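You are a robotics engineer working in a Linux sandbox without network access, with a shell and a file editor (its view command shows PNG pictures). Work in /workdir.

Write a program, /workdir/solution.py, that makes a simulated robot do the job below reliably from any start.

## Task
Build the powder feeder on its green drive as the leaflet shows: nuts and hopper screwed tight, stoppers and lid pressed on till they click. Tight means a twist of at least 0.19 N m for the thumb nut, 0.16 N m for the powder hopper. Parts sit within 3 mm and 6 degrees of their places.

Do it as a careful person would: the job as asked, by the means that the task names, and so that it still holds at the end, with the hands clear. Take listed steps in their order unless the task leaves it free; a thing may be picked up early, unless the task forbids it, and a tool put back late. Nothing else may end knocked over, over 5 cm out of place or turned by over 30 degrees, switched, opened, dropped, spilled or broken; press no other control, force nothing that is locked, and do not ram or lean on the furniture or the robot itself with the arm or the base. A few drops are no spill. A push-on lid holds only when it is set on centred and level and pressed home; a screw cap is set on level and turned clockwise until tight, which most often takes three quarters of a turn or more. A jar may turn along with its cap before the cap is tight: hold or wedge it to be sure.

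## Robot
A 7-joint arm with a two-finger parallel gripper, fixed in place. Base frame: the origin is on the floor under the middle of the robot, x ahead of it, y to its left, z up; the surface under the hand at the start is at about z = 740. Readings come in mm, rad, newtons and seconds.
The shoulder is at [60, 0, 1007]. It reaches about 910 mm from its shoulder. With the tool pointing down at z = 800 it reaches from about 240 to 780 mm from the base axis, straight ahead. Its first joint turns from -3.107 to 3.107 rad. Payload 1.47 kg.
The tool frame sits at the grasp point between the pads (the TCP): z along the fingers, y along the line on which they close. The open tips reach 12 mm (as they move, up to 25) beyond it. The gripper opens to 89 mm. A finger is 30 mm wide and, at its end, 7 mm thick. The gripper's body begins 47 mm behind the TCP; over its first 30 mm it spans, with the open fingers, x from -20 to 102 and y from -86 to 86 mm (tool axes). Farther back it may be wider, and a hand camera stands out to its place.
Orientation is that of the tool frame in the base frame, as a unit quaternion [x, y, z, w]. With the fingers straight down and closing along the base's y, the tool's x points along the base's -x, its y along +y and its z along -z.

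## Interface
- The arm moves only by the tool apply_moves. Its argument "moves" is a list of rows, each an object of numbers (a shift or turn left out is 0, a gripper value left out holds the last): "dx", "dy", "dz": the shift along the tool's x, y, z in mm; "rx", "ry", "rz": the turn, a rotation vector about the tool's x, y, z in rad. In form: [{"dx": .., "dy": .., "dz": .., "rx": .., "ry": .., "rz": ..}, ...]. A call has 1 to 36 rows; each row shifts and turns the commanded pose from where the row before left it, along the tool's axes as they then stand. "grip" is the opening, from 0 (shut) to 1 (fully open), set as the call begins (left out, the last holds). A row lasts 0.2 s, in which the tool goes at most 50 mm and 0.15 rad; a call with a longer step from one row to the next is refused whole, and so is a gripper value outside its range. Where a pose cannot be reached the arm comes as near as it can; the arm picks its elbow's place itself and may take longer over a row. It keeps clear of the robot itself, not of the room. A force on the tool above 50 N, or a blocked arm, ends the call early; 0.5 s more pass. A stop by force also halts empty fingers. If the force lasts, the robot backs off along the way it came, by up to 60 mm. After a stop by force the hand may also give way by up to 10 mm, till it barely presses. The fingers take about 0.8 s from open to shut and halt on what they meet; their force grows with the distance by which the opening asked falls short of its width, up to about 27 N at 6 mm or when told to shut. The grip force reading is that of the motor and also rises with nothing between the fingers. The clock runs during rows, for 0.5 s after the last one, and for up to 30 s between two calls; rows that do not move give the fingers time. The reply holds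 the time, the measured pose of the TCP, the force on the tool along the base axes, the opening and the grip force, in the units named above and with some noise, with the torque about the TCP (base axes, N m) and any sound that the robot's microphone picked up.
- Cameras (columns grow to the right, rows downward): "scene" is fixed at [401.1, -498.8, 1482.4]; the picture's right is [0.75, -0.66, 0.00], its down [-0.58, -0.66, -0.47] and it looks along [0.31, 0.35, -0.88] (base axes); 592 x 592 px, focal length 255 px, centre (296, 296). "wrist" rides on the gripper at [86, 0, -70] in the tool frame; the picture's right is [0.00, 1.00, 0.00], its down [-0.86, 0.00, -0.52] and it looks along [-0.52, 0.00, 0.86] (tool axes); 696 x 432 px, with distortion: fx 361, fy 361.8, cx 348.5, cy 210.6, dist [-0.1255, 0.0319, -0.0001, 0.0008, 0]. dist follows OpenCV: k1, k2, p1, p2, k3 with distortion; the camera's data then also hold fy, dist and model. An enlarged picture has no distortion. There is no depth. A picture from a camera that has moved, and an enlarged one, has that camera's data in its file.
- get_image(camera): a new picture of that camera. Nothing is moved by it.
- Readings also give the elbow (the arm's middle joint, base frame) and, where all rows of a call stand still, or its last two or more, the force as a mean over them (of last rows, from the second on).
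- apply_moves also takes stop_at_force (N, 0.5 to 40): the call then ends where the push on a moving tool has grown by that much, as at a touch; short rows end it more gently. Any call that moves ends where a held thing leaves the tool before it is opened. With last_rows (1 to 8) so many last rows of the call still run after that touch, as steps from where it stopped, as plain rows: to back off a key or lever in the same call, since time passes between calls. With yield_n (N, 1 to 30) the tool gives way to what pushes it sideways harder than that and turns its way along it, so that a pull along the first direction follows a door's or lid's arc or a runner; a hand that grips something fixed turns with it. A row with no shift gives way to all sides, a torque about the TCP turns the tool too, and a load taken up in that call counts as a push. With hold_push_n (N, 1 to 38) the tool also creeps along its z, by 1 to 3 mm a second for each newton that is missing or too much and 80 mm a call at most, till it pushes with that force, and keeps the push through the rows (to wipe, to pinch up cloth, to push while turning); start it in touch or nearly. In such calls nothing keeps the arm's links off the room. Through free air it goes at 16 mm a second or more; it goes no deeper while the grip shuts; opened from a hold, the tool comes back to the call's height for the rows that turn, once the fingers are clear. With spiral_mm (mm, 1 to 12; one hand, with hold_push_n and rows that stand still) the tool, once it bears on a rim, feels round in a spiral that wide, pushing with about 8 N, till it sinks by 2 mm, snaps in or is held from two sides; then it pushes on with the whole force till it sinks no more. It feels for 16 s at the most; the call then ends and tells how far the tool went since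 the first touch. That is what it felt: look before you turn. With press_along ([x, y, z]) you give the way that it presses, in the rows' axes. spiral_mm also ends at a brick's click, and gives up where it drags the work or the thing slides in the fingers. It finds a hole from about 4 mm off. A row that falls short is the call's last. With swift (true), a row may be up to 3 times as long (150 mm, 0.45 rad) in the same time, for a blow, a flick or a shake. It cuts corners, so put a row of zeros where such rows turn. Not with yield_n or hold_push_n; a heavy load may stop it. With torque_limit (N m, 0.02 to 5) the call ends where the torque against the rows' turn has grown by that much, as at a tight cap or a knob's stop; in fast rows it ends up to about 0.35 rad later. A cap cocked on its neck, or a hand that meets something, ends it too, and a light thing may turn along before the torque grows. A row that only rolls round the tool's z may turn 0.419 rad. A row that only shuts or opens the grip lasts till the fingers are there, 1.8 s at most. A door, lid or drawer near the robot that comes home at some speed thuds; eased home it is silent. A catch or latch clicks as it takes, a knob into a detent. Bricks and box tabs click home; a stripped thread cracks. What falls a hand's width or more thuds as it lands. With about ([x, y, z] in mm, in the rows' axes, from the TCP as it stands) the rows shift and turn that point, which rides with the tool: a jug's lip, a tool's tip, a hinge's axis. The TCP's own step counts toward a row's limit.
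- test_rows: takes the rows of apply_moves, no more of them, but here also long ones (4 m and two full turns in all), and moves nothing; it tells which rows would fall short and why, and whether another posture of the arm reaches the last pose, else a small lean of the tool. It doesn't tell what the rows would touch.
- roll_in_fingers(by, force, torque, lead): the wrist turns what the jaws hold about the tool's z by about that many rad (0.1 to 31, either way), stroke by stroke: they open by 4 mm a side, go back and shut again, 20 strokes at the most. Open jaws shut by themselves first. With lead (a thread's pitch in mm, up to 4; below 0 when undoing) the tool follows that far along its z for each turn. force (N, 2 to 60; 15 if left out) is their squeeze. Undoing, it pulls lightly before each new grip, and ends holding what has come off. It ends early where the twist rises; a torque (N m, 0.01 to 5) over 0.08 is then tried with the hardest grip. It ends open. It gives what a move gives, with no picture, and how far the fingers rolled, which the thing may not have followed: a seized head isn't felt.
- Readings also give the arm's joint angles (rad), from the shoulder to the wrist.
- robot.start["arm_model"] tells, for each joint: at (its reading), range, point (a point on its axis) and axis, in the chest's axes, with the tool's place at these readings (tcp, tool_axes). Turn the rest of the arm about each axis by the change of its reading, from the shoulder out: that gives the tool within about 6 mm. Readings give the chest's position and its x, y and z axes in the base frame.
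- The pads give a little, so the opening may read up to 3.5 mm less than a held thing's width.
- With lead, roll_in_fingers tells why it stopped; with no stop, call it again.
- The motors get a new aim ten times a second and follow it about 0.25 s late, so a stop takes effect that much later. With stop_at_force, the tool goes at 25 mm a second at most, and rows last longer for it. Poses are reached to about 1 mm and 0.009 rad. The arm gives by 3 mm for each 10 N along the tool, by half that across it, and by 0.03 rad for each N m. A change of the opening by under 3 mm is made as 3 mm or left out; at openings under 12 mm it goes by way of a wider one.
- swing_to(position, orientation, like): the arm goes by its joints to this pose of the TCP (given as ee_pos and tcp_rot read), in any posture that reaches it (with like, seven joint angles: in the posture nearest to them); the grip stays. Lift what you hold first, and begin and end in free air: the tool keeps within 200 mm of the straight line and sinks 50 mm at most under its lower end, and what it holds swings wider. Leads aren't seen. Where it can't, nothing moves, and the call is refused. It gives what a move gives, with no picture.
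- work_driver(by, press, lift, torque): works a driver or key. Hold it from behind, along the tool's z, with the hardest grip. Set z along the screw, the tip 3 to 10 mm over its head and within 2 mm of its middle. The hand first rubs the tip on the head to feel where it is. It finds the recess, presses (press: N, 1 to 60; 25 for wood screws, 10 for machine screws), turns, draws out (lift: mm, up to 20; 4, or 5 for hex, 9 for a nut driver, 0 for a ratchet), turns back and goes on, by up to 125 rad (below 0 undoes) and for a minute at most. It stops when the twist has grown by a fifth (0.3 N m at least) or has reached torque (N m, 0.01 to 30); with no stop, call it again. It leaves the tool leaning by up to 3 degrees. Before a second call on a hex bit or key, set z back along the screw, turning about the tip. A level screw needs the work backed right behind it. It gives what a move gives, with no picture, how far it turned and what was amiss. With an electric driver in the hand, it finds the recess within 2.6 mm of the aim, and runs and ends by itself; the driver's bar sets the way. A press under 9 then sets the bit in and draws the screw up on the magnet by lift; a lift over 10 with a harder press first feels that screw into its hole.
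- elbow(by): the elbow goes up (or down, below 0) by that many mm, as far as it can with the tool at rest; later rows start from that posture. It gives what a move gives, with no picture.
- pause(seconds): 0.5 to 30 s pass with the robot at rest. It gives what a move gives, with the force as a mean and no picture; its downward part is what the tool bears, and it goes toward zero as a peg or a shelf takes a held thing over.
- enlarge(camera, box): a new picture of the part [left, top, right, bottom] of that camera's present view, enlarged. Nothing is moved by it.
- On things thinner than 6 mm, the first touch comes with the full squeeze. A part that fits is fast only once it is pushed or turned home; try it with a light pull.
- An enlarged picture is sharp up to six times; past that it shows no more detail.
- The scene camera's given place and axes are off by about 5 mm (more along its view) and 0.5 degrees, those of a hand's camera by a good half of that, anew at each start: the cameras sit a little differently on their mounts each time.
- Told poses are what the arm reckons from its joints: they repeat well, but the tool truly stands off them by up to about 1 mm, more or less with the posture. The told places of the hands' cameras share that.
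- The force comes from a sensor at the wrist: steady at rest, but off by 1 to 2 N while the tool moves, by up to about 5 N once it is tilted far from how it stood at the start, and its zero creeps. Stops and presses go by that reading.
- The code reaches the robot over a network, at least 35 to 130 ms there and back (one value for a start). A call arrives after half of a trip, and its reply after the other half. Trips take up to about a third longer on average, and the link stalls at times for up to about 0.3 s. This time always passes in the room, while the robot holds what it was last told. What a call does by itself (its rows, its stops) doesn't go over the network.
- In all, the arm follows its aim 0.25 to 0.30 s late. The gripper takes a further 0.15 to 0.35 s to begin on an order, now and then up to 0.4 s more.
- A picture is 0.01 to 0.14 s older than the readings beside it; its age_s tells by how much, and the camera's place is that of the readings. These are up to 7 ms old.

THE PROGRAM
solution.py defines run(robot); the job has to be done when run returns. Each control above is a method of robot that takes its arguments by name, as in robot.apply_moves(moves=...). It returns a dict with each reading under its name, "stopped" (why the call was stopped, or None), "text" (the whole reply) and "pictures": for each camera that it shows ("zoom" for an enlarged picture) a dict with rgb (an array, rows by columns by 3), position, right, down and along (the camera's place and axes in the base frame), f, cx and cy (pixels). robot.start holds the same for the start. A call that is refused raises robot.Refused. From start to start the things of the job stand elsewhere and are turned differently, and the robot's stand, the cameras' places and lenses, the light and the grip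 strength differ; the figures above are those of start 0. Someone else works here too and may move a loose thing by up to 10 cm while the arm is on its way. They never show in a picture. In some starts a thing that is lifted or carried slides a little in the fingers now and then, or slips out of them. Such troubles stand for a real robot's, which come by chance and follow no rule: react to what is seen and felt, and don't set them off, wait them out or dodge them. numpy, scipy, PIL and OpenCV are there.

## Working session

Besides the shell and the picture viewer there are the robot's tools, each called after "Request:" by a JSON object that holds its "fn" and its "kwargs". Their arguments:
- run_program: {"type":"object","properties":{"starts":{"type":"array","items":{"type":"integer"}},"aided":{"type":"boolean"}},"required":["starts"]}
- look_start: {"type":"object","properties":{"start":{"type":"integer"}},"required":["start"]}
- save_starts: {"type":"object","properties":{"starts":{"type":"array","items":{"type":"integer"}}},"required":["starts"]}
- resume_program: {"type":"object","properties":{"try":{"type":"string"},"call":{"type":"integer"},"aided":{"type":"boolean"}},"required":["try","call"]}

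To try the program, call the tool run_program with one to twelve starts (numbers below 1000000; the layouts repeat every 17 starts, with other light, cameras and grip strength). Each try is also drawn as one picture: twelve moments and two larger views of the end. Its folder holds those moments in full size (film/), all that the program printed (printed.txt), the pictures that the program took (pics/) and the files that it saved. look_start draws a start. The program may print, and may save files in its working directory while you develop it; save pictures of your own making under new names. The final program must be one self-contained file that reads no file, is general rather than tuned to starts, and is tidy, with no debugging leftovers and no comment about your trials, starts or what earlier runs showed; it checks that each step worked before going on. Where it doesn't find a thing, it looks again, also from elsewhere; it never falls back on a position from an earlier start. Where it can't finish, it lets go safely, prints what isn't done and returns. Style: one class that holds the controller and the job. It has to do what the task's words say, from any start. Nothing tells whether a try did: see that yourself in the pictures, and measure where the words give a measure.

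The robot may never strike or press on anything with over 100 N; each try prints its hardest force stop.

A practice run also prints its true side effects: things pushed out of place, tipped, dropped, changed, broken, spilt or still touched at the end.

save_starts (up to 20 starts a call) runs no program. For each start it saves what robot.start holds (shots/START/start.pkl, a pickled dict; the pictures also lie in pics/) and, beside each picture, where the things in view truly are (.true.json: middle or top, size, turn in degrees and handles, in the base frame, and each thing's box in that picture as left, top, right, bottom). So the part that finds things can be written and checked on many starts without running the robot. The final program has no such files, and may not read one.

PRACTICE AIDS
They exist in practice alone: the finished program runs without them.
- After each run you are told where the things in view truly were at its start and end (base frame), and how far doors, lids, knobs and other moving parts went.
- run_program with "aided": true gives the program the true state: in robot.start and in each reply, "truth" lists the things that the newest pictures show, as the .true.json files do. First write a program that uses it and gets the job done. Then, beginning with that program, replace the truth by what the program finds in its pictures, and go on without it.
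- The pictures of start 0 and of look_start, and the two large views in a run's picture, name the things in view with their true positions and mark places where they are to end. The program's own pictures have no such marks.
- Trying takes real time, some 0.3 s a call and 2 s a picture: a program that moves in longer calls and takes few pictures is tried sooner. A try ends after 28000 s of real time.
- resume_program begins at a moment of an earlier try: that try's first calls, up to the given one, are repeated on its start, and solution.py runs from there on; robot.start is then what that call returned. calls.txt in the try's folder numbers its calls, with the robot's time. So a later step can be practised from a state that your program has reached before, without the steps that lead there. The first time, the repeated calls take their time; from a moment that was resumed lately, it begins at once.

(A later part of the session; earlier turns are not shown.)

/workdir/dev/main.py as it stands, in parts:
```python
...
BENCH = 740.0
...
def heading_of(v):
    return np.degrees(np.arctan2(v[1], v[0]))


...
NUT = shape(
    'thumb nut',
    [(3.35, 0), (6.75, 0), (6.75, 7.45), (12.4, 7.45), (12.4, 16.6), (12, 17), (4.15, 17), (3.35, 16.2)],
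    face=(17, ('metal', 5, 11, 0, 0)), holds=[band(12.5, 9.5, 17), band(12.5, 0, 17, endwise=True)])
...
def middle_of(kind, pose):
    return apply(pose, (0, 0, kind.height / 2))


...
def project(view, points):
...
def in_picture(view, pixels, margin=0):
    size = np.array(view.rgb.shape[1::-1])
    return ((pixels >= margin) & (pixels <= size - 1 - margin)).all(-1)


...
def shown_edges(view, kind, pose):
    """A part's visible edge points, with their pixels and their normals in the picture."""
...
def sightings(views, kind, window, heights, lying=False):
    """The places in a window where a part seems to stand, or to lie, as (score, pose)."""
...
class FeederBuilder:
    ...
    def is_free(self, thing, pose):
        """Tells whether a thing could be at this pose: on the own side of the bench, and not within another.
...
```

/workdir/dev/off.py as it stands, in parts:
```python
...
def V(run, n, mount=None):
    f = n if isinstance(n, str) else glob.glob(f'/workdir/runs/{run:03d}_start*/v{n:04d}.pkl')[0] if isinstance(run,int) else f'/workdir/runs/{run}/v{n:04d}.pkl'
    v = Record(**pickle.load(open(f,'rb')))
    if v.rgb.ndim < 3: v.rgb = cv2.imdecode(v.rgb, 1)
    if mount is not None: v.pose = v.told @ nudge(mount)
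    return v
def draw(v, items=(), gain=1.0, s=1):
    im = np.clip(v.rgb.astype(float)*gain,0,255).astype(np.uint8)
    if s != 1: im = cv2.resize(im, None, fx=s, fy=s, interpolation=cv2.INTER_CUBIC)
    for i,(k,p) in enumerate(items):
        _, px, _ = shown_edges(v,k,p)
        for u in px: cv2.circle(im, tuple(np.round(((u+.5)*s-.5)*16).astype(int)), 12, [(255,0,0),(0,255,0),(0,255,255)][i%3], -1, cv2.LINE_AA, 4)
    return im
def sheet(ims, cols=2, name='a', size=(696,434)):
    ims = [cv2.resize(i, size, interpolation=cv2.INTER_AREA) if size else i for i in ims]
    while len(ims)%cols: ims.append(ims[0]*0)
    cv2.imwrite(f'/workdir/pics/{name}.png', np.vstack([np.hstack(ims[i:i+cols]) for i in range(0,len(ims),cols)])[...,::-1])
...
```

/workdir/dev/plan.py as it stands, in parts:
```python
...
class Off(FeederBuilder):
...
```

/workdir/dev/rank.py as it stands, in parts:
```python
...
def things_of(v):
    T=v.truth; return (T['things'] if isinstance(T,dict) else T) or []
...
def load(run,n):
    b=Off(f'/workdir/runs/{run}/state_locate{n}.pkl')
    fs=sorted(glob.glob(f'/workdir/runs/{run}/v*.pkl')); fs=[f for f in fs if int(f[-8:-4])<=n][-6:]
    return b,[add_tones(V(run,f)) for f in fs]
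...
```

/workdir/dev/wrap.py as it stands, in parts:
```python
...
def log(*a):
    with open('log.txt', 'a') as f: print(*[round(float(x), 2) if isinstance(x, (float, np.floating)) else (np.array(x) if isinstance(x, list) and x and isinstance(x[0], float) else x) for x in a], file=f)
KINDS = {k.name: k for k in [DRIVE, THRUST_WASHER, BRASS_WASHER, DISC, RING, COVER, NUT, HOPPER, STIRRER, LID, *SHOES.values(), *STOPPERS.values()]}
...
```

```bash
cd /workdir && cat dev/sum dev/raw dev/lg dev/rank.py dev/insp.py dev/plan.py dev/off.py; dev/sum 029_start161 | cut -c1-200 | head -120
```

```text
#!/bin/bash
# dev/sum RUN_startS [from-pattern] : notes only
dev/lg $1 | grep -E "^(RESULT|FORCED|MISHAP|PICK|inspect|grasp|first|second|height|blocked|short|SLID|in hand|     true| true|LOCATE)|stops so far.*stopped|passed its limit|blocked" | cut -c1-${W:-150}
#!/bin/bash
# dev/raw RUN_startS FROM TO : calls FROM..TO with notes
awk -v a="#$2" -v b="$3" '{if ($1 ~ /^#/) {n=substr($1,2)+0; if (n>=substr(a,2)+0) f=1; if (n>b+0) exit}} f' /workdir/runs/$1/log.txt | grep -vE "^found|^  pic|^STATE|\(cpu|\(real" | sed -e "s/{'moves': /{/; s/ mean force: \[[^]]*\]//; s/  */ /g; s/stops so far: [0-9]*, the hardest at [0-9]* N//; s/ (the readings are from after the stop)//; s/; the commanded pose is now the measured one//; s/ Mz [-0-9.]*//" | cut -c1-${W:-220}
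#!/bin/bash
# compact view of the newest (or given) run's log
d=${1:-$(ls -d /workdir/runs/* | tail -1)}; [ -d "$d" ] || d=$(ls -d /workdir/runs/$1* | head -1)
sed -e "s/{'moves': /{/; s/ mean force: \[[^]]*\]//; s/ q3\/7 [-0-9. ]*/ /; s/  */ /g; s/ t [0-9.]* / /" $d/log.txt | grep -v '^ pic'
from plan import *
import re
NAMES = {'spreader shoe': 'white shoe', 'suction shoe': 'black shoe', 'gas stopper': 'blue stopper', 'outlet stopper': 'red stopper'}
def things_of(v):
    T=v.truth; return (T['things'] if isinstance(T,dict) else T) or []
def events(run):
    L=open(f'/workdir/runs/{run}/log.txt').read().split('\n'); fresh=None
    for i,l in enumerate(L):
        if l.startswith('FORCED DROP'): fresh=re.match(r'FORCED DROP (.*?) [0-9]',l).group(1)
        if l.startswith('LOCATE') and fresh:
            n=int(l.split()[1][1:]); yield n,fresh; fresh=None
def load(run,n):
    b=Off(f'/workdir/runs/{run}/state_locate{n}.pkl')
    fs=sorted(glob.glob(f'/workdir/runs/{run}/v*.pkl')); fs=[f for f in fs if int(f[-8:-4])<=n][-6:]
    return b,[add_tones(V(run,f)) for f in fs]
if __name__=='__main__':
  for run in sys.argv[1:]:
    for n,name in events(run):
        b,views=load(run,n); b.note=lambda *w:None
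        T={}
        for v in views:
            for t in things_of(v):
                if NAMES.get(t['name'],t['name'])==name: T[tuple(t['centre'])]=t
        t=[t for t in b.things if t.upset and not t.fitted and t.kind.name==name][0]
        t0=time.time(); b.locate(views); out=[]
        for k in range(6):
            if t.pose is None: out.append('none'); break
            m=middle_of(t.kind,t.pose); c=min(T,key=lambda c:np.linalg.norm(m-c)) if T else (0,0,0); d=np.linalg.norm(m-c)
            if d<max(t.kind.size/3,9): out.append(f'OK {d:.0f} true {c} tilt {T[c]["tilt"]}'); break
            out.append(str(m.round())); t.misses.append(m); t.pose=None; t.pose=b.likeliest(t,views)
        print(run,n,name,*out,'%.0fs'%(time.time()-t0),flush=True)
from rank import *
def inspections(run):
    L=open(f'/workdir/runs/{run}/log.txt').read().split('\n'); pics=[]
    for l in L:
        if l.startswith('  pic'): pics.append(int(l.split()[1][1:]))
        m=re.match(r'inspect (.*?) \[(.*?)\] (\S+) (\S+) (\S+)',l)
        if m: yield m.group(1),pics[-3:],np.array(m.group(2).split(),float),float(m.group(3)),float(m.group(5))
def truth_near(views,name,mid):
    T=[t for v in views for t in things_of(v) if NAMES.get(t['name'],t['name'])==name]
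    return min(T,key=lambda t:np.linalg.norm(mid-t['centre'])) if T else None
if __name__=='__main__':
  for run in sys.argv[1:]:
    last=None
    for name,ns,mid,tilt,share in inspections(run):
        t=truth_near([V(run,n) for n in ns],name,mid)
        key=(name,t and tuple(t['centre']),tuple((mid/8).round()))
        if key==last: continue
        last=key
        d=np.linalg.norm(mid-t['centre']) if t else 999
        print(run[-3:],ns[0],f'{name:20s}',mid.round(),'tilt %3.0f'%tilt,'share',share,'| d %.0f'%d,t and t['tilt'],'' if (d<5 or name=='chamber cover' and d<18) and (abs(tilt-t['tilt'])<6 or abs(180-tilt-t['tilt'])<6) else 'WRONG')
from off import *
import time
class Off(FeederBuilder):
        d, n = pickle.load(open(path, 'rb')); vars(s).update(d)
        for t in s.things: t.kind = KINDS[t.kind]
        if not hasattr(s,'crook'): s.upper_arm,s.forearm,s.crook,s.hold=297.7,351.2,np.radians(12.75),None
        s.state={'finger_gap':88.8}
    def note(s,*w): print(*w)
def G(pose,entry): return Record(pose=pose,entry=entry,aside=False)
def goals(b):
    D=b.drive.pose; C=D@shift(NECK_X,0,RING.height); H=C@shift(z=10)
    g=[(THRUST_WASHER,D@shift(z=4),20,0),(DISC,D@shift(z=8),16,0),(RING,D,14,0),(COVER,C,28,0)]
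    g+=[(BRASS_WASHER,D@shift(0,y,34),20,0) for y in (61,-61)]+[(NUT,D@shift(0,y,38),10,6.4) for y in (61,-61)]
    g+=[(SHOES[c],C@shift(*h,-11),19,0) for c,h in SHOE_HOLES.items()]+[(STOPPERS[c],C@shift(*h,.5),8,1.8) for c,h in STOPPER_HOLES.items()]
    g+=[(HOPPER,H,12,3.3),(STIRRER,H@shift(z=14),84,0),(LID,H@shift(z=88),29,1.3)]
    return g
def upto(b,kind,i=0):
    for k,seat,entry,rest in goals(b):
        t=next(t for t in b.things if t.kind is k and not t.fitted)
        if k is kind:
            if i==0: return t,G(seat@shift(z=rest),entry)
            i-=1
        t.pose=seat; t.fitted=True
def say(p): return '%s h%.0f l%.0f'%(p[:3,3].round(),heading_of(p[:3,1])+90,180-tilt_of(p))
if __name__=='__main__':
  for r in sys.argv[1:]:
    b=Off(f'/workdir/runs/{r}/state_finding.pkl'); print(r,len(b.bare),len(b.tray),len(b.pegs),len(b.cup),len(b.room)); at=HOME
    for k,seat,entry,rest in goals(b):
        t=next(t for t in b.things if t.kind is k and not t.fitted); goal=G(seat@shift(z=rest),entry)
        t0=time.time(); g=b.best_grasp(t,goal)
        if g is None: print(k.name,'NONE',t.pose[:3,3])
        else:
            span=np.abs(k.shell[:,:2]).max(); gap,lean,below=(b.opening(t,k.holds[0]),5,-20) if span<20 else (FULL_GAP,20,-10)
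            t1=time.time(); v=b.viewpoint(apply(t.pose,(0,0,k.height)),150+span,gap,lean=lean,below=below)
            t2=time.time(); w0=b.route(at,v,gap); b.state['finger_gap']=gap; hv=b.hover(t,g.pose); c=b.clearance(hv,gap,b.obstacles(t)); w1=b.route(v,hv,gap)
            b.held,b.hold,b.grip=t,g.hold,inverse(g.pose)@t.pose; b.state['finger_gap']=g.hold.width
            p,ab=b.hover_over(goal,14); s=shift(z=b.rise(k))@g.pose; w2=b.route(s,ab,g.hold.width); b.held=None; at=shift(z=35)@p
            print(f'{k.name[:12]:12s}','c%.0f'%g.cost,say(g.pose),'| view',say(v),'hc%.0f'%c,'| to',say(p),'| z',*['%.0f>%.0f>%.0f'%(a[2,3],max(q[2,3] for q in w),e[2,3]) for a,w,e in ((v,w1,hv),(s,w2,ab))],'%.1f %.1f %.1fs'%(t1-t0,t2-t1,time.time()-t2))
        t.pose=seat; t.fitted=True
"""offline helpers"""
import sys, pickle, glob
sys.path.insert(0,'/workdir/dev')
from main import *
import main
np.set_printoptions(precision=2, suppress=True, linewidth=200)
KINDS = {k.name: k for k in [DRIVE, THRUST_WASHER, BRASS_WASHER, DISC, RING, COVER, NUT, HOPPER, STIRRER, LID, *SHOES.values(), *STOPPERS.values()]}
def V(run, n, mount=None):
    f = n if isinstance(n, str) else glob.glob(f'/workdir/runs/{run:03d}_start*/v{n:04d}.pkl')[0] if isinstance(run,int) else f'/workdir/runs/{run}/v{n:04d}.pkl'
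    v = Record(**pickle.load(open(f,'rb')))
    if v.rgb.ndim < 3: v.rgb = cv2.imdecode(v.rgb, 1)
    if mount is not None: v.pose = v.told @ nudge(mount)
    return v
def draw(v, items=(), gain=1.0, s=1):
    im = np.clip(v.rgb.astype(float)*gain,0,255).astype(np.uint8)
    if s != 1: im = cv2.resize(im, None, fx=s, fy=s, interpolation=cv2.INTER_CUBIC)
    for i,(k,p) in enumerate(items):
        _, px, _ = shown_edges(v,k,p)
        for u in px: cv2.circle(im, tuple(np.round(((u+.5)*s-.5)*16).astype(int)), 12, [(255,0,0),(0,255,0),(0,255,255)][i%3], -1, cv2.LINE_AA, 4)
    return im
def sheet(ims, cols=2, name='a', size=(696,434)):
    ims = [cv2.resize(i, size, interpolation=cv2.INTER_AREA) if size else i for i in ims]
    while len(ims)%cols: ims.append(ims[0]*0)
    cv2.imwrite(f'/workdir/pics/{name}.png', np.vstack([np.hstack(ims[i:i+cols]) for i in range(0,len(ims),cols)])[...,::-1])
def crop(v,items,gain=1,s=2):
    k,p=items[0]
    im=draw(v,items,gain,s=s); px=project(v,apply(p,k.shell))*s; c=(px.min(0)+px.max(0))/2; h=max(np.ptp(px,axis=0))/2+15
    return cv2.getRectSubPix(im,(int(2*h),int(2*h)),tuple(c))
LOCATE v0013 upset []
LOCATE v0029 upset []
PICK chamber ring
first chamber ring [ 773.72 -224.59 741.01] 0.78
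second chamber ring [ 774.23 -224.8 741.49] [ 773.99 -224.65 741.41] 0.0 0.63 0.38
 true [ 774. -226. 753.] [740. 766.] tilt 0 yaw 89.0
grasp [ 731.04 -234.2 781.32] -77.47 0.0 0.0 9.4 18.01 0.0 False
in hand chamber ring [-1.08 0.06 -0.45] [ 0.23 0.15 -0. ] 0.61
 true [ 773. -224. 753.] [740. 766.] tilt 0 yaw 91.0
in hand chamber ring [ 0.07 -0.05 0.01] [-0.03 -0.01 0. ] 0.7
 true [649. -79. 822.] [808. 835.] tilt 0 yaw 141.0 in tool [ -0.44 -43.59 27.17]
short by -0.63 [ 0.14 -0.24 -0.59]
height chamber ring [-0.52 0.13 -0.22] [-0.31 -0.16 0.19] 0.64
 true [649. -80. 793.] [780. 806.] tilt 0 yaw 141.0
RESULT ok chamber ring 0 52.3
PICK chamber cover
first chamber cover [ 638.14 -289.13 740.76] 0.79
second chamber cover [ 638.27 -289.7 741.28] [ 638.29 -289.23 740.77] -27.18 0.7 0.26
 true [ 624. -283. 752.] [740. 764.] tilt 0 yaw -117.0
grasp [ 638.29 -289.23 774.99] 63.42 0.0 0.0 30 17.54 0.0 False
in hand chamber cover [-0.31 -0.1 -0.23] [0.04 0.13 0.27] 0.64
 true [ 624. -283. 752.] [740. 764.] tilt 0 yaw -117.0
in hand chamber cover [ 0.01 -0.04 0.08] [-0.07 0.05 -0.03] 0.62
 true [650. -80. 860.] [848. 872.] tilt 0 yaw -91.0 in tool [ -1.29 -16.2 23.2 ]
short by -0.37 [ 0.51 0.22 -0.37]
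height chamber cover [ 0.43 -0.07 -0.14] [ 0.43 -0. -0.05] 0.51
 true [651. -80. 818.] [806. 830.] tilt 0 yaw -90.0
RESULT ok chamber cover 0 47.9
PICK thumb nut
first thumb nut [700.95 157.49 764.64] 0.66
second thumb nut [701.43 157.78 764.32] [700.88 157.55 763.67] 0.0 0.77 0.23
 true [701. 157. 770.] [762. 779.] tilt 0 yaw 90.0
 true [660. 230. 770.] [762. 779.] tilt 0 yaw 110.0
grasp [700.88 157.55 797.66] 13.81 0.0 0.0 25.0 11.66 0.0 False
in hand thumb nut [ 0.47 -0.11 -0.55] [-0.68 -0.12 -0. ] 0.85
 true [701. 156. 771.] [762. 779.] tilt 0 yaw 90.0
 true [660. 230. 770.] [762. 779.] tilt 0 yaw 110.0
FORCED DROP thumb nut 0.72 [659.3 17. 872.5]
MISHAP the thumb nut slipped out of the fingers
inspect thumb nut [651.96 -12.52 825.76] 85.55 91.02 0.09
 true [712. 46. 752.] [737. 767.] tilt 90 yaw -140.0
 true [660. 230. 770.] [762. 779.] tilt 0 yaw 110.0
LOCATE v0106 upset ['thumb nut']
PICK thumb nut
inspect thumb nut [663.69 -77.14 825.17] 149.3 125.23 0.27
 true [712. 46. 752.] [737. 767.] tilt 90 yaw -140.0
 true [660. 230. 770.] [762. 779.] tilt 0 yaw 110.0
first thumb nut [670.09 -76.49 816.07] 0.22
MISHAP the thumb nut is not where it was seen
LOCATE v0130 upset ['thumb nut']
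PICK thumb nut
inspect thumb nut [608.86 -73.67 816.86] 108.58 -1.67 0.14
 true [712. 46. 752.] [737. 767.] tilt 90 yaw -140.0
 true [660. 230. 770.] [762. 779.] tilt 0 yaw 110.0
first thumb nut [616.07 -78.79 821.38] 0.13
MISHAP the thumb nut is not where it was seen
LOCATE v0154 upset ['thumb nut']
PICK thumb nut
inspect thumb nut [624.27 -95.98 806.37] 2.81 175.55 0.27
 true [712. 46. 752.] [737. 767.] tilt 90 yaw -140.0
 true [660. 230. 770.] [762. 779.] tilt 0 yaw 110.0
first thumb nut [623.24 -95.71 798.34] 0.26
MISHAP the thumb nut is not where it was seen
LOCATE v0178 upset ['thumb nut']
PICK thumb nut
inspect thumb nut [657.61 -9.88 825.93] 117.8 -90.09 0.14
 true [712. 46. 752.] [737. 767.] tilt 90 yaw -140.0
 true [660. 230. 770.] [762. 779.] tilt 0 yaw 110.0
MISHAP the thumb nut is not where it was seen
LOCATE v0198 upset ['thumb nut']
PICK thumb nut
inspect thumb nut [622.02 -13.02 812.48] 68.35 -89.96 0.12
 true [712. 46. 752.] [737. 767.] tilt 90 yaw -140.0
 true [660. 230. 770.] [762. 779.] tilt 0 yaw 110.0
MISHAP the thumb nut is not where it was seen
LOCATE v0218 upset ['thumb nut']
PICK thumb nut
inspect thumb nut [624.24 -62.22 814.88] 175.81 -67.3 0.17
 true [712. 46. 752.] [737. 767.] tilt 90 yaw -140.0
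 true [660. 230. 770.] [762. 779.] tilt 0 yaw 110.0
MISHAP the thumb nut is not where it was seen
RESULT FAILED thumb nut 7 too many
PICK thumb nut
first thumb nut [659.89 230.5 764.84] 0.71
second thumb nut [660.49 230.94 764.1 ] [659.75 230.54 763.21] 0.0 0.76 0.34
 true [712. 46. 752.] [737. 767.] tilt 90 yaw -140.0
 true [660. 230. 770.] [762. 779.] tilt 0 yaw 110.0
grasp [659.75 230.54 797.2 ] 21.03 0.0 0.0 25.0 11.16 0.0 False
in hand thumb nut [ 1.02 -0.06 -1.5 ] [-0.08 -0.08 0. ] 0.82
 true [712. 46. 752.] [737. 767.] tilt 90 yaw -140.0
 true [660. 230. 771.] [762. 779.] tilt 0 yaw 110.0
FORCED DROP thumb nut 0.37 [658.1 156.2 889.5]
MISHAP the thumb nut slipped out of the fingers
LOCATE v0258 upset ['thumb nut']
PICK thumb nut
inspect thumb nut [619.84 98.9 771.63] 179.57 -173.76 0.45
 true [712. 46. 752.] [737. 767.] tilt 90 yaw -140.0
 true [620. 98. 770.] [762. 779.] tilt 180 yaw 149.0
grasp [616.91 93.64 787.51] 60.02 0.35 0.0 25.0 150.75 179.57 True
in hand thumb nut [ 1.63 0.02 -0.16] [-0.32 0.52 -0. ] 0.63
 true [712. 46. 752.] [737. 767.] tilt 90 yaw -140.0
 true [620. 98. 771.] [762. 779.] tilt 180 yaw 149.0
in hand thumb nut [-0.35 -0.06 0.46] [ 0.3 -0. -0. ] 0.47
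 true [712. 46. 752.] [737. 767.] tilt 90 yaw -140.0 in tool [203.58 269.51 38.4 ]
 true [441. 241. 774.] [765. 782.] tilt 180 yaw 107.0 in tool [ 6.49 -0.04 17.33]
PICK thumb nut
inspect thumb nut [440.61 240.3 749.28] 178.9 -79.49 0.51
 true [712. 46. 752.] [737. 767.] tilt 90 yaw -140.0
 true [441. 240. 749.] [740. 757.] tilt 180 yaw 107.0
grasp [447.14 224.5 766.14] 111.76 66.0 1.5 25.0 125.08 90.0 True
in hand thumb nut [-2.02 -0.05 2.63] [0.04 1.89 0.08] 0.59
 true [712. 46. 752.] [737. 767.] tilt 90 yaw -140.0
 true [441. 240. 749.] [740. 757.] tilt 180 yaw 107.0
in hand thumb nut [ 0.41 -0.04 -0.12] [0.07 0.39 0.16] 0.47
 true [712. 46. 752.] [737. 767.] tilt 90 yaw -140.0 in tool [-276.52 123.31 178.65]
 true [441. 240. 777.] [763. 792.] tilt 91 yaw 37.0 in tool [-7.44 -0.07 23.49]
PICK thumb nut
inspect thumb nut [440.23 240.72 752.65] 89.74 -58.75 0.42
 true [712. 46. 752.] [737. 767.] tilt 90 yaw -140.0
 true [441. 240. 752.] [737. 767.] tilt 90 yaw 31.0
```

```bash
cd /workdir && cat > /tmp/t1.py <<'E'
from rank import *
run='029_start161'
b,views=load(run,106)
ims=[]
for v in views:
    px=project(v,np.array([712,46,752.]))
    print(px, in_picture(v,px))
    if in_picture(v,px):
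        ims.append(cv2.resize(cv2.getRectSubPix(v.rgb,(100,62),tuple(px)),None,fx=6,fy=6,interpolation=cv2.INTER_CUBIC))
run='029_start164'
import re
print([l for l in open(f'runs/{run}/log.txt') if l.startswith(('LOCATE','FORCED','RESULT','MISHAP'))])
sheet(ims,2)
t=[t for t in b.things if t.upset and not t.fitted][0]
for lying in (False,True):
    f=sightings(views,NUT,((660,760),(0,100)),BENCH+np.arange(-8,41,4),lying)
    for s,p in sorted(f,key=lambda x:-x[0])[:6]: print(lying,round(float(s),2),middle_of(NUT,p),heading_of(p[:3,2]),b.is_free(t,p))
E
dev/py /tmp/t1.py
```

```text
[388.12 282.62] True
[172.   310.93] True
[ -8.18 416.3 ] False
[  4.14 235.47] True
[178.57 109.48] True
[428.99  86.15] True
['LOCATE v0013 upset []\n', 'LOCATE v0029 upset []\n', 'RESULT ok chamber ring 0 54.4\n', 'RESULT ok chamber cover 0 49.5\n', 'MISHAP the thumb nut is not where it was seen\n', "LOCATE v0091 upset ['thumb nut']\n", 'FORCED DROP thumb nut 0.65 [657.   51.3 867.4]\n', 'MISHAP the thumb nut slipped out of the fingers\n', "LOCATE v0134 upset ['thumb nut']\n", 'MISHAP the thumb nut is not where it was seen\n', "LOCATE v0158 upset ['thumb nut']\n", 'MISHAP the thumb nut is not where it was seen\n', "LOCATE v0182 upset ['thumb nut']\n", 'MISHAP the thumb nut is not where it was seen\n', "LOCATE v0202 upset ['thumb nut']\n", 'MISHAP the thumb nut is not where it was seen\n', "LOCATE v0226 upset ['thumb nut']\n", 'MISHAP the thumb nut is not where it was seen\n', 'RESULT FAILED thumb nut 7 too many\n', 'FORCED DROP thumb nut 0.8 [ 648.5 -141.5  888. ]\n', 'MISHAP the thumb nut slipped out of the fingers\n', 'RESULT ok thumb nut 1 39.8\n', 'FORCED DROP black shoe 1.01 [622.8 -97.7 883.3]\n', 'MISHAP the black shoe slipped out of the fingers\n', 'RESULT ok black shoe 1 38.1\n',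 'FORCED DROP white shoe 0.4 [611.2  50.2 883.2]\n', 'MISHAP the white shoe slipped out of the fingers\n', "LOCATE v0320 upset ['white shoe']\n", 'MISHAP the fingers met something on their way round the white shoe\n', "LOCATE v0346 upset ['white shoe']\n", 'MISHAP the white shoe does not sit in the fingers as it should\n', "LOCATE v0374 upset ['white shoe']\n", 'MISHAP there is no way to take the white shoe\n', "LOCATE v0396 upset ['white shoe']\n", 'MISHAP there is no way to take the white shoe\n', "LOCATE v0416 upset ['white shoe']\n", 'MISHAP the white shoe does not sit in the fingers as it should\n', "LOCATE v0446 upset ['white shoe']\n", 'MISHAP there is no way to take the white shoe\n', 'RESULT FAILED white shoe 7 too many\n', 'FORCED DROP red stopper 0.61 [610.5   9.4 886.7]\n', 'MISHAP the red stopper slipped out of the fingers\n', "LOCATE v0486 upset ['red stopper']\n", 'RESULT ok red stopper 1 119.2\n', 'FORCED DROP blue stopper 0.52 [609.8  78.  875. ]\n', 'MISHAP the blue stopper slipped out of the fingers\n', "LOCATE v0541 upset ['blue stopper']\n", 'MISHAP there is no way to take the blue stopper\n', "LOCATE v0561 upset ['blue stopper']\n", 'MISHAP there is no way to take the blue stopper\n', "LOCATE v0581 upset ['blue stopper']\n", 'MISHAP there is no way to take the blue stopper\n', "LOCATE v0603 upset ['blue stopper']\n", 'MISHAP there is no way to take the blue stopper\n', "LOCATE v0623 upset ['blue stopper']\n", 'MISHAP there is no way to take the blue stopper\n', "LOCATE v0643 upset ['blue stopper']\n", 'MISHAP there is no way to take the blue stopper\n', 'RESULT FAILED blue stopper 7 too many\n']
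False 0.42 [710.   84.  776.5] 0.0 False
False 0.42 [716.   84.  764.5] 0.0 False
False 0.42 [716.   84.  768.5] 0.0 False
False 0.41 [710.   84.  780.5] 0.0 False
False 0.4 [708.   84.  772.5] 0.0 False
False 0.37 [716.   84.  760.5] 0.0 False
True 0.31 [712.    44.   760.16] 59.99999999999999 True
True 0.3 [712.    44.   756.16] 59.99999999999999 True
True 0.29 [712.    82.   772.16] -90.00000000000001 False
True 0.28 [710.    84.   784.16] 89.99999999999999 False
True 0.28 [712.    82.   776.16] -90.00000000000001 False
True 0.28 [716.    84.   772.16] -45.00000000000002 False
```

View /workdir/pics/a.png

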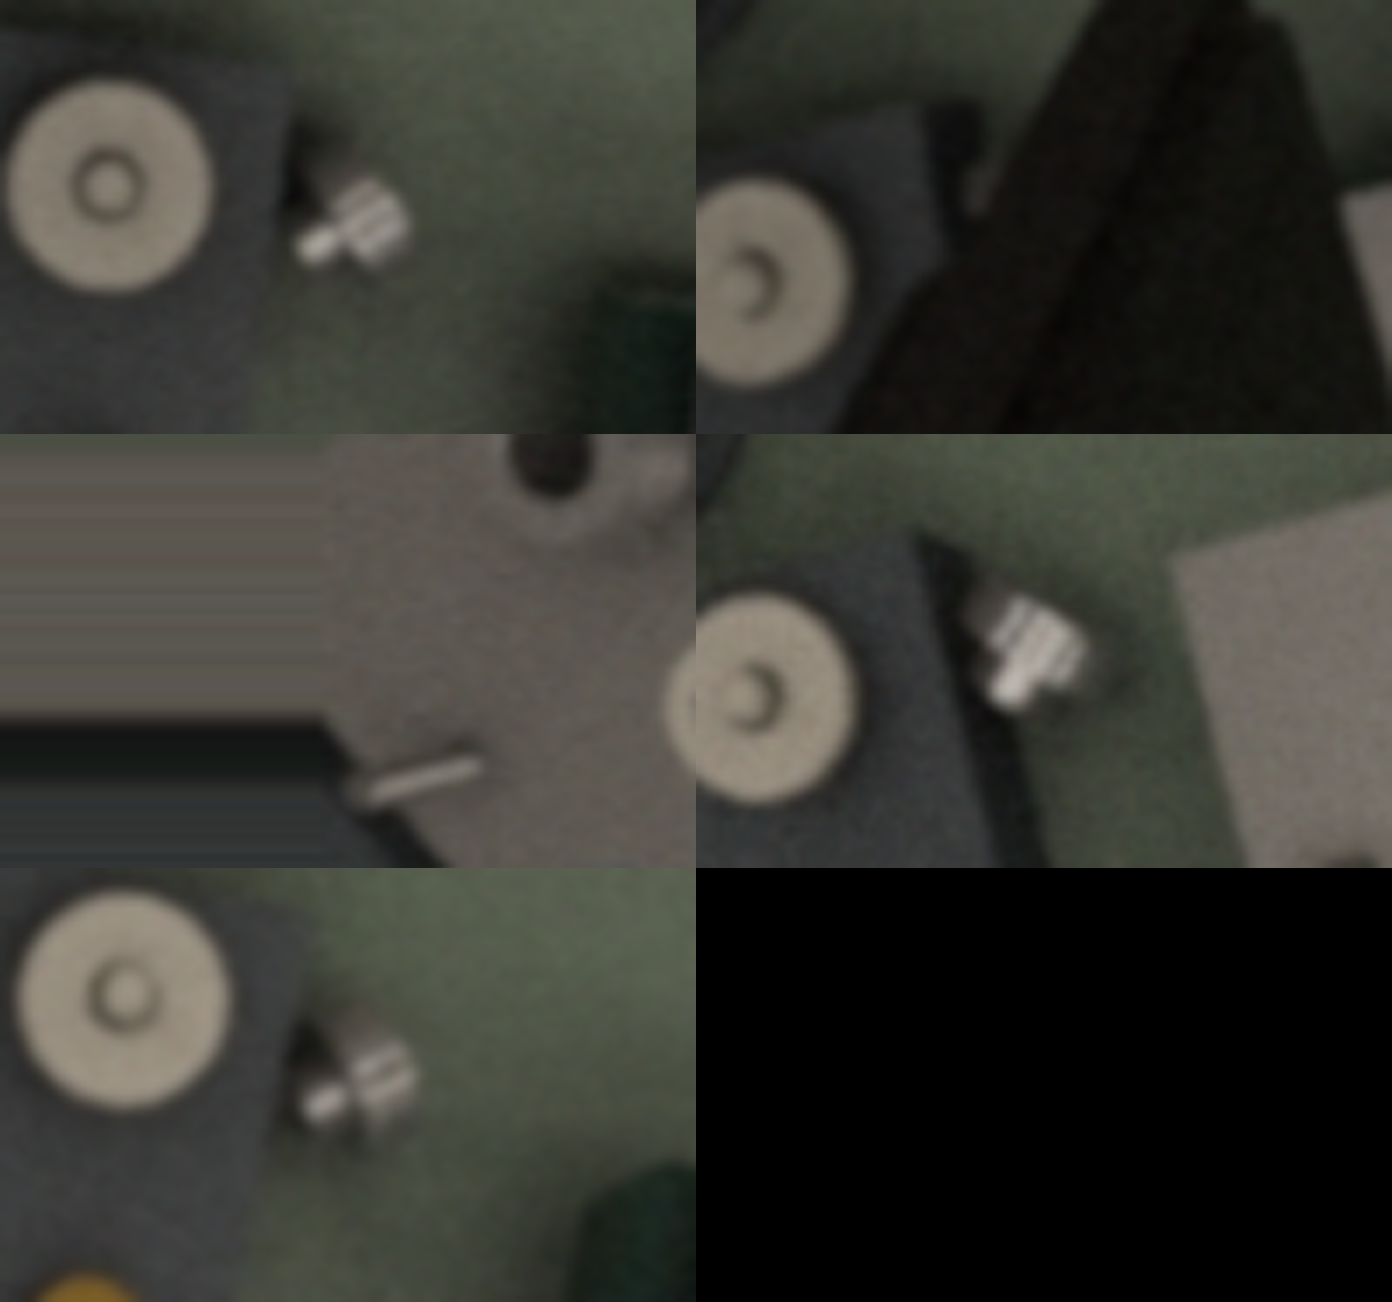

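```bash
cd /workdir; W=190 dev/raw 029_start164 320 400 | grep -v "true \[" | head -90
```

```text
 #321 {10} t 754.1 [530.9 -48.3 837.8] F [-0.2 -0.4 -0.4] gap 88.4 q3/7 -0.09 -0.21
 #323 {7} t 756.3 [534.7 98. 845.1] F [-0.3 -0.5 -0.3] gap 88.4 q3/7 0.02 0.15
 #325 {8} t 758.8 [599.2 28. 834. ] F [-0.1 -0.6 -0.2] gap 88.4 q3/7 -0.03 -0.01
inspect white shoe [589.27 33.99 749.19] 89.83 -147.5 0.63
grasp [592.53 28.95 766.51] -57.5 0.17 4.5 35 158.38 90.0 True
 #327 {1} t 781.7 [599.4 27.9 860.2] F [-0.1 -0.3 -0.5] gap 88.4 q3/7 -0.03 -0.01 
 #328 {4, 'grip': 0.5} t 783.8 [599.6 28.4 860.5] F [-0.2 -0.3 -0.3] gap 43.6 q3/7 -0.03 -0.01
 #329 {15} t 787.4 [592.6 28.9 801. ] F [-0.4 -0.4 -0.3] gap 43.6 q3/7 -0.16 0.99
 #330 {3} t 788.7 [593.1 28.9 787.7] F [-0.1 -0.6 -0.2] gap 43.6 q3/7 -0.15 0.98
 #331 {12, 'stop_at_force': 5} t 790.2 [593.8 29. 785.3] F [-1.1 -1. 1.2] gap 43.6 q3/7 -0.15 0.98 stopped in row 5: TOUCH
MISHAP the fingers met something on their way round the white shoe
 #332 {4, 'grip': 0.58} t 792.0 [593.8 28.9 785.4] F [-0.3 -0.5 -0.1] gap 51.5 q3/7 -0.15 0.98
 #333 {4} t 793.5 [593.5 29.2 835.2] F [-0.2 -0.5 -0.2] gap 51.5 q3/7 -0.17 0.99 
 #334 {4, 'grip': 1.0} t 795.8 [593.4 29.4 835.4] F [-0.3 -0.7 -0.1] gap 88.8 q3/7 -0.17 1.0
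 #335 {19} t 800.2 [ 669.6 198.5 1068.7] F [ 0.1 -0.7 -0.3] gap 88.8 q3/7 0.02 0.02
 #337 {10} t 803.0 [ 697.4 -55.7 1069.3] F [ 0. -0.7 -0.1] gap 88.8 q3/7 -0.17 -0.01
 #339 {10} t 805.8 [ 624.7 -299.7 1070. ] F [-0.1 -0.6 0. ] gap 88.8 q3/7 -0.35 -0.04
 #341 {7} t 808.0 [ 492.9 -249.3 1070.4] F [-0.1 -0.7 0.1] gap 88.8 q3/7 -0.33 0.11
 #343 {9} t 810.6 [ 559. -34.3 1069.6] F [-0.1 -0.8 0. ] gap 88.8 q3/7 -0.12 0.05
 #345 {9} t 813.2 [ 523.5 187.5 1069.9] F [-0.2 -0.6 -0.2] gap 88.8 q3/7 0.08 -0.02
LOCATE v0346 upset ['white shoe']
PICK white shoe
 #347 {12} t 838.1 [531.2 -48.3 838. ] F [-0.1 -0.3 -0.3] gap 88.8 q3/7 -0.17 -0.23
 #349 {7} t 840.4 [534.8 98.1 844.6] F [-0.2 -0.6 -0.1] gap 88.8 q3/7 -0.05 0.13
 #351 {8} t 842.8 [599.3 28.3 834. ] F [-0.2 -0.5 0.1] gap 88.8 q3/7 -0.14 -0.06
inspect white shoe [589.41 33.9 748.96] 89.82 -147.51 0.68
grasp [595.36 24.65 767.78] -57.51 0.18 6.0 35 241.53 90.0 True
 #353 {1} t 866.9 [598.9 28.4 860.8] F [-0.4 -0.3 0. ] gap 88.8 q3/7 -0.14 -0.05 
 #354 {4, 'grip': 0.5} t 869.3 [599. 28.2 860.6] F [-0.2 -0.6 0. ] gap 43.6 q3/7 -0.14 -0.05
 #355 {15} t 873.0 [595.3 24.9 800.9] F [-0.3 -0.3 -0.1] gap 43.6 q3/7 -0.27 0.93
 #356 {3} t 874.2 [595. 24.6 787.2] F [-0.2 -0.5 0. ] gap 43.6 q3/7 -0.26 0.93
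 #357 {12, 'stop_at_force': 5} t 877.3 [595.5 24.2 767. ] F [-1.3 -0.5 3.5] gap 43.6 q3/7 -0.25 0.92 
 #358 {4, 'grip': 0.0} t 879.1 [595.8 24.5 767. ] F [-0.3 -1.1 3.6] gap 34.6 q3/7 -0.25 0.92
in hand white shoe [ 0. -0. -0.] [-0. -0. 0.] 0.0
MISHAP the white shoe does not sit in the fingers as it should
 #360 {4, 'grip': 0.48} t 881.0 [596.2 24.9 766.9] F [-1. -0.8 3.8] gap 42.9 q3/7 -0.25 0.92
 #361 {4} t 882.5 [595.1 24.4 815.7] F [-0.2 -0.2 0. ] gap 42.9 q3/7 -0.27 0.94 
 #362 {4, 'grip': 1.0} t 884.8 [595.6 24. 815.2] F [-0.2 -0.3 -0.3] gap 88.8 q3/7 -0.27 0.94
 #363 {19} t 889.2 [ 682.1 154.1 1068. ] F [-0.1 -1. -0.2] gap 88.8 q3/7 -0.12 -0.02
 #365 {10} t 892.0 [ 692.6 -100. 1068.9] F [ 0.1 -0.5 -0.2] gap 88.8 q3/7 -0.3 -0.05
 #367 {10} t 894.9 [ 603.1 -338.5 1069.6] F [-0.3 -0.6 0. ] gap 88.8 q3/7 -0.48 -0.08
 #369 {7} t 897.1 [ 474.9 -279.1 1070.1] F [-0.1 -0.5 0.2] gap 88.8 q3/7 -0.51 0.16
 #371 {9} t 899.7 [ 555.4 -69.3 1070. ] F [-0.2 -0.6 0. ] gap 88.8 q3/7 -0.29 0.09
 #373 {9} t 902.3 [ 535.9 155.1 1069.6] F [ 0. -0.7 0. ] gap 88.8 q3/7 -0.08 0.03
LOCATE v0374 upset ['white shoe']
PICK white shoe
 #375 {11} t 926.4 [551.4 -44.3 840.2] F [-0.3 -0.4 -0.2] gap 88.8 q3/7 -0.28 -0.22
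 #377 {7} t 928.6 [542.3 101.4 840. ] F [-0.3 -0.3 0. ] gap 88.8 q3/7 -0.22 0.09
 #379 {6} t 930.7 [612.4 32.4 847.2] F [-0.1 -0.3 0. ] gap 88.8 q3/7 -0.24 -0.09
inspect white shoe [590.52 32.43 748.99] 89.92 -147.15 0.63
MISHAP there is no way to take the white shoe
 #381 {4, 'grip': 1.0} t 962.2 [612.4 32.4 847.3] F [-0.2 -0.2 -0.4] gap 88.8 q3/7 -0.24 -0.09
 #382 {4} t 963.7 [611.5 32.3 897.7] F [-0.2 0.1 -0.4] gap 88.8 q3/7 -0.25 -0.07 
 #383 {8} t 966.0 [ 693.5 88.8 1070.2] F [ 0.1 -0.6 -0.2] gap 88.8 q3/7 -0.21 -0.02
 #385 {10} t 968.8 [ 677.5 -165.5 1070.4] F [ 0.4 -0.5 -0.3] gap 88.8 q3/7 -0.39 -0.06
 #387 {10} t 971.6 [ 563.6 -394. 1070. ] F [-0.1 -0.4 -0.1] gap 88.8 q3/7 -0.56 -0.1
 #389 elbow {'by': 150} t 972.7 [ 563.9 -393.8 1070.4] F [-0.1 -0.4 0. ] gap 88.8 q3/7 -0.56 -0.1 out of reach, approached as far as the arm can: row 1
 #390 {7} t 974.7 [ 442.7 -321.1 1070.2] F [-0.3 -0.4 0. ] gap 88.8 q3/7 -0.58 0.19
 #392 elbow {'by': 150} t 975.8 [ 442.8 -321.1 1070.2] F [ 0.1 -0.3 -0.1] gap 88.8 q3/7 -0.58 0.19 out of reach, approached as far as the arm can: row 1
 #393 {9} t 978.3 [ 545.1 -120.7 1069.1] F [ 0. -0.5 -0.2] gap 88.8 q3/7 -0.37 0.12
 #395 {9} t 980.9 [ 548.6 104.3 1069.8] F [-0.1 -0.6 -0.4] gap 88.8 q3/7 -0.16 0.04
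LOCATE v0396 upset ['white shoe']
PICK white shoe
 #397 {10} t 1004.9 [551.2 -44.8 840.1] F [-0.4 -0.3 -0.3] gap 88.8 q3/7 -0.36 -0.24
 #399 {7} t 1007.1 [542.1 101.5 840.5] F [-0.3 -0.3 -0.1] gap 88.8 q3/7 -0.25 0.09
```

```bash
cd /workdir && W=190 dev/raw 029_start164 62 112 | head -90
```

```text
 #62 {20} t 150.3 [665. -80.8 881.9] F [-0.1 -0.4 -3.2] gap 28.7 q3/7 -0.2 1.39
in hand chamber cover [ 0.01 0.01 -0.02] [-0.01 -0.03 -0. ] 0.76
 true [650. -80. 860.] [847. 872.] tilt 0 yaw -90.0 in tool [-0.51 14.98 21.92]
place [665.15 -80.8 839.87] -91.0 0.11 0.0
 #64 {3} t 152.3 [665. -80.8 871.1] F [-0.1 -0.3 -3.4] gap 28.7 q3/7 -0.2 1.38
 #65 {34, 'stop_at_force': 5} t 158.4 [665.4 -81.6 848.2] F [ 0.3 -0.3 -1.9] gap 28.7 q3/7 -0.2 1.38 stopped in row 27: TOUCH
 #66 {11, 'stop_at_force': 5} t 159.9 [665.3 -81.4 848.2] F [ 0.6 -0.8 -1.8] gap 28.7 q3/7 -0.2 1.38 stopped in row 5: TOUCH
in hand chamber cover [ 0.04 -0.05 -0.04] [-0.08 -0.06 -0.03] 0.7
 true [650. -80. 826.] [814. 838.] tilt 0 yaw -90.0 in tool [-1.13 15.29 22.22]
blocked 8.33 [ 0.05 -0.6 8.33]
 #68 {10, 'hold_push_n': 6, 'spiral_mm': 2.5, 'press_along': [-0.0, -0.0, 1.0]} t 166.3 [665.4 -79.8 840.2] F [-0.9 -0.5 -0.2] gap 28.7 q3/7 -0.2 1.39 | the tool went since the first touch: 
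 #69 {3, 'stop_at_force': 5} t 167.7 [665.7 -79.8 840.2] F [-0.4 -0.5 -1.8] gap 28.7 q3/7 -0.2 1.39 stopped in row 3: TOUCH
short by 0.33 [0.3 0.57 0.33]
 #70 {4, 'grip': 0.42} t 169.5 [665.7 -79.8 840.2] F [-0.1 -0.6 0. ] gap 36.3 q3/7 -0.2 1.39
 #71 {7} t 171.6 [665.8 -79.8 872.8] F [-0.2 -0.5 0.1] gap 36.3 q3/7 -0.21 1.4
height chamber cover [0.42 0.65 0.39] [0.41 0.09 1.16] 0.64
 true [650. -79. 818.] [806. 830.] tilt 0 yaw -90.0
RESULT ok chamber cover 0 49.5
STAGE thrust washer, disc, ring and cover
PICK thumb nut
 #73 {20} t 176.6 [632.5 164.7 860.5] F [-0.2 -0.5 -0.3] gap 36.3 q3/7 0.18 0.07
first thumb nut [691.11 181.85 762.89] 0.81
 #75 {5} t 178.8 [691.2 181.3 822.2] F [-0.2 -0.3 0. ] gap 36.3 q3/7 0.16 0.07
second thumb nut [691.88 181.78 769.7 ] [691.62 181.85 769.06] 0.0 0.0 0.65
 true [670. 162. 770.] [762. 779.] tilt 0 yaw 64.0
 true [675. 232. 770.] [762. 779.] tilt 0 yaw 89.0
MISHAP the thumb nut is not where it was seen
 #77 {4, 'grip': 0.5} t 180.9 [691.2 181.3 822.3] F [ 0.1 -0.3 0. ] gap 44.6 q3/7 0.16 0.07
 #78 {4} t 182.5 [691.4 181.9 872.3] F [-0.3 -0.4 0.1] gap 44.6 q3/7 0.17 0.06 
 #79 {4, 'grip': 1.0} t 185.0 [691.4 181.6 872.1] F [ 0. -0.5 0.1] gap 88.8 q3/7 0.17 0.06
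 #80 {9} t 187.4 [ 693.3 89.9 1070.4] F [ 0.2 -0.8 0. ] gap 88.8 q3/7 0.14 0.03
 #82 {10} t 190.2 [ 677.4 -165.3 1070.7] F [ 0. -0.6 0.3] gap 88.8 q3/7 -0.06 -0.01
 #84 {10} t 193.0 [ 563.4 -393.5 1070.4] F [ 0.1 -0.6 0.3] gap 88.8 q3/7 -0.26 -0.05
 #86 {7} t 195.2 [ 442.4 -319.7 1069.6] F [-0.2 -0.4 0. ] gap 88.8 q3/7 -0.26 0.08
 #88 {9} t 197.8 [ 545.7 -120.7 1070.1] F [ 0.1 -0.7 0. ] gap 88.8 q3/7 -0.06 0.03
 #90 {9} t 200.4 [ 549.6 103.7 1069.5] F [ 0. -0.7 0. ] gap 88.8 q3/7 0.14 -0.03
LOCATE v0091 upset ['thumb nut']
PICK thumb nut
 #92 {10} t 226.2 [658.6 148.8 847.5] F [-0.1 -0.3 0. ] gap 88.8 q3/7 0.15 -0.05
 #94 {7} t 228.6 [609.7 278.1 847.1] F [ 0. -0.2 0. ] gap 88.8 q3/7 0.18 0.19
 #96 {6} t 230.6 [687.5 233.3 836.5] F [-0.3 -0.2 -0.2] gap 88.8 q3/7 0.15 0.06
inspect thumb nut [674.27 230.32 770.29] 0.45 39.88 0.57
 true [670. 162. 770.] [762. 779.] tilt 0 yaw 64.0
 true [675. 232. 770.] [762. 779.] tilt 0 yaw 89.0
 #98 {4, 'grip': 0.38} t 240.8 [687.5 233.3 836.6] F [-0.2 -0.4 -0.2] gap 34.0 q3/7 0.15 0.06
 #99 {5} t 242.5 [616.5 207.9 862.1] F [-0.1 -0.1 -0.2] gap 34.0 q3/7 0.22 0.09
first thumb nut [674.35 230.24 763.02] 0.86
 #101 {5} t 244.9 [674.6 230.5 822.4] F [-0.1 -0.2 0.1] gap 34.0 q3/7 0.19 0.09
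second thumb nut [674.69 230.38 762.64] [674.32 230.24 762.19] -0.04 0.78 0.15
 true [670. 162. 770.] [762. 779.] tilt 0 yaw 64.0
 true [675. 232. 770.] [762. 779.] tilt 0 yaw 89.0
grasp [674.32 230.24 796.19] 20.55 0.0 0.0 25.0 15.71 0.0 False
 #103 {4} t 247.3 [674.6 230.5 822.5] F [-0.1 -0.1 0.1] gap 34.0 q3/7 0.19 0.09
 #104 {3} t 248.5 [674.5 230.2 808.8] F [-0.2 -0.2 0.1] gap 34.0 q3/7 0.19 0.09
 #105 {7, 'stop_at_force': 5} t 250.6 [674.5 230.5 796.1] F [-0.3 -0.5 0.1] gap 34.0 q3/7 0.18 0.09 
 #106 {4, 'grip': 0.0} t 252.4 [674.5 230.9 796.3] F [ 0. -0.2 0. ] gap 24.8 q3/7 0.18 0.09
in hand thumb nut [ 0.64 -0.03 -0.48] [-0.94 0.24 0. ] 0.87
 true [670. 162. 770.] [762. 779.] tilt 0 yaw 64.0
 true [674. 232. 771.] [762. 779.] tilt 1 yaw 89.0
 #108 {6} t 254.6 [674.5 230.7 828.1] F [-0.2 -0.4 -0.4] gap 24.8 q3/7 0.19 0.08
 #109 {10} t 257.3 [657. 51.3 867.4] F [-0.3 0.1 -0.6] gap 24.8 q3/7 0.12 0.02 
FORCED DROP thumb nut 0.65 [657. 51.3 867.4]
 #110 {6, 'grip': 0.44} t 259.2 [650. -20.1 882.8] F [-0.3 -0.2 -0.1] gap 38.9 q3/7 0.07 -0.01 | heard: thud
 #111 {6} t 261.0 [649.7 -19.9 922.1] F [-0.1 -0.2 0.1] gap 38.9 q3/7 0.07 -0.02
 #112 {4, 'grip': 0.0} t 263.3 [649.7 -19.9 922. ] F [ 0. -0.4 -0.1] gap 0.0 q3/7 0.07 -0.02
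TRUE thumb nut [670. 162. 770.] tilt 0 yaw 64.0
TRUE thumb nut [661. 40. 753.] tilt 90 yaw 153.0
MISHAP the thumb nut slipped out of the fingers
```

```bash
cd /workdir && cat > /tmp/t2.py <<'E'
from rank import *
run='029_start164'
v=V(run,359); k=KINDS[v.hint[0]]; p=v.hint[1]
print(len(shown_edges(v,k,p)[0]))
w=V(run,352)
sheet([draw(v,[(k,p)],1.5),draw(w,[],1.5)])
for r in sorted(glob.glob('runs/02[789]_start*')):
    b=Off(r+'/state_finding.pkl'); r=r.split('/')[1]
    T={t['name']:t for f in sorted(glob.glob(f'runs/{r}/v*.pkl'))[:6] for t in things_of(V(r,f))}
    t=[t for n,t in T.items() if 'tray' in n]
    P=b.tray[:-1,:2]
    print(r,cv2.minAreaRect(P.astype(np.float32)), t[:1])
print(list(T))
E
dev/py /tmp/t2.py
```

```text
132
027_start141 ((366.0, -146.0), (796.0, 732.0), 90.0) []
027_start142 ((366.0, -146.0), (796.0, 732.0), 90.0) []
027_start143 ((366.0, -146.0), (796.0, 732.0), 90.0) []
027_start144 ((366.0, -146.0), (796.0, 732.0), 90.0) []
028_start146 ((660.0, 156.0), (192.0, 144.0), 90.0) []
028_start150 ((660.0, 156.0), (192.0, 144.0), 90.0) []
028_start152 ((660.0, 156.0), (192.0, 144.0), 90.0) []
028_start157 ((660.0, 156.0), (192.0, 144.0), 90.0) []
029_start161 ((660.0, 156.0), (192.0, 144.0), 90.0) []
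029_start162 ((660.0, 156.0), (192.0, 144.0), 90.0) []
029_start164 ((660.0, 152.0), (192.0, 144.0), 90.0) []
029_start165 ((659.9999389648438, 153.99998474121094), (187.99996948242188, 143.99996948242188), 90.0) []
['white thrust washer', 'metering disc', 'chamber ring', 'chamber cover', 'brass washer', 'spreader shoe', 'suction shoe', 'stirrer', 'thumb nut', 'gas stopper', 'outlet stopper', 'powder hopper', 'hopper lid', 'feeder leaflet', 'locating pin', 'brass bush', 'knurled nut', 'spatter cap']
```

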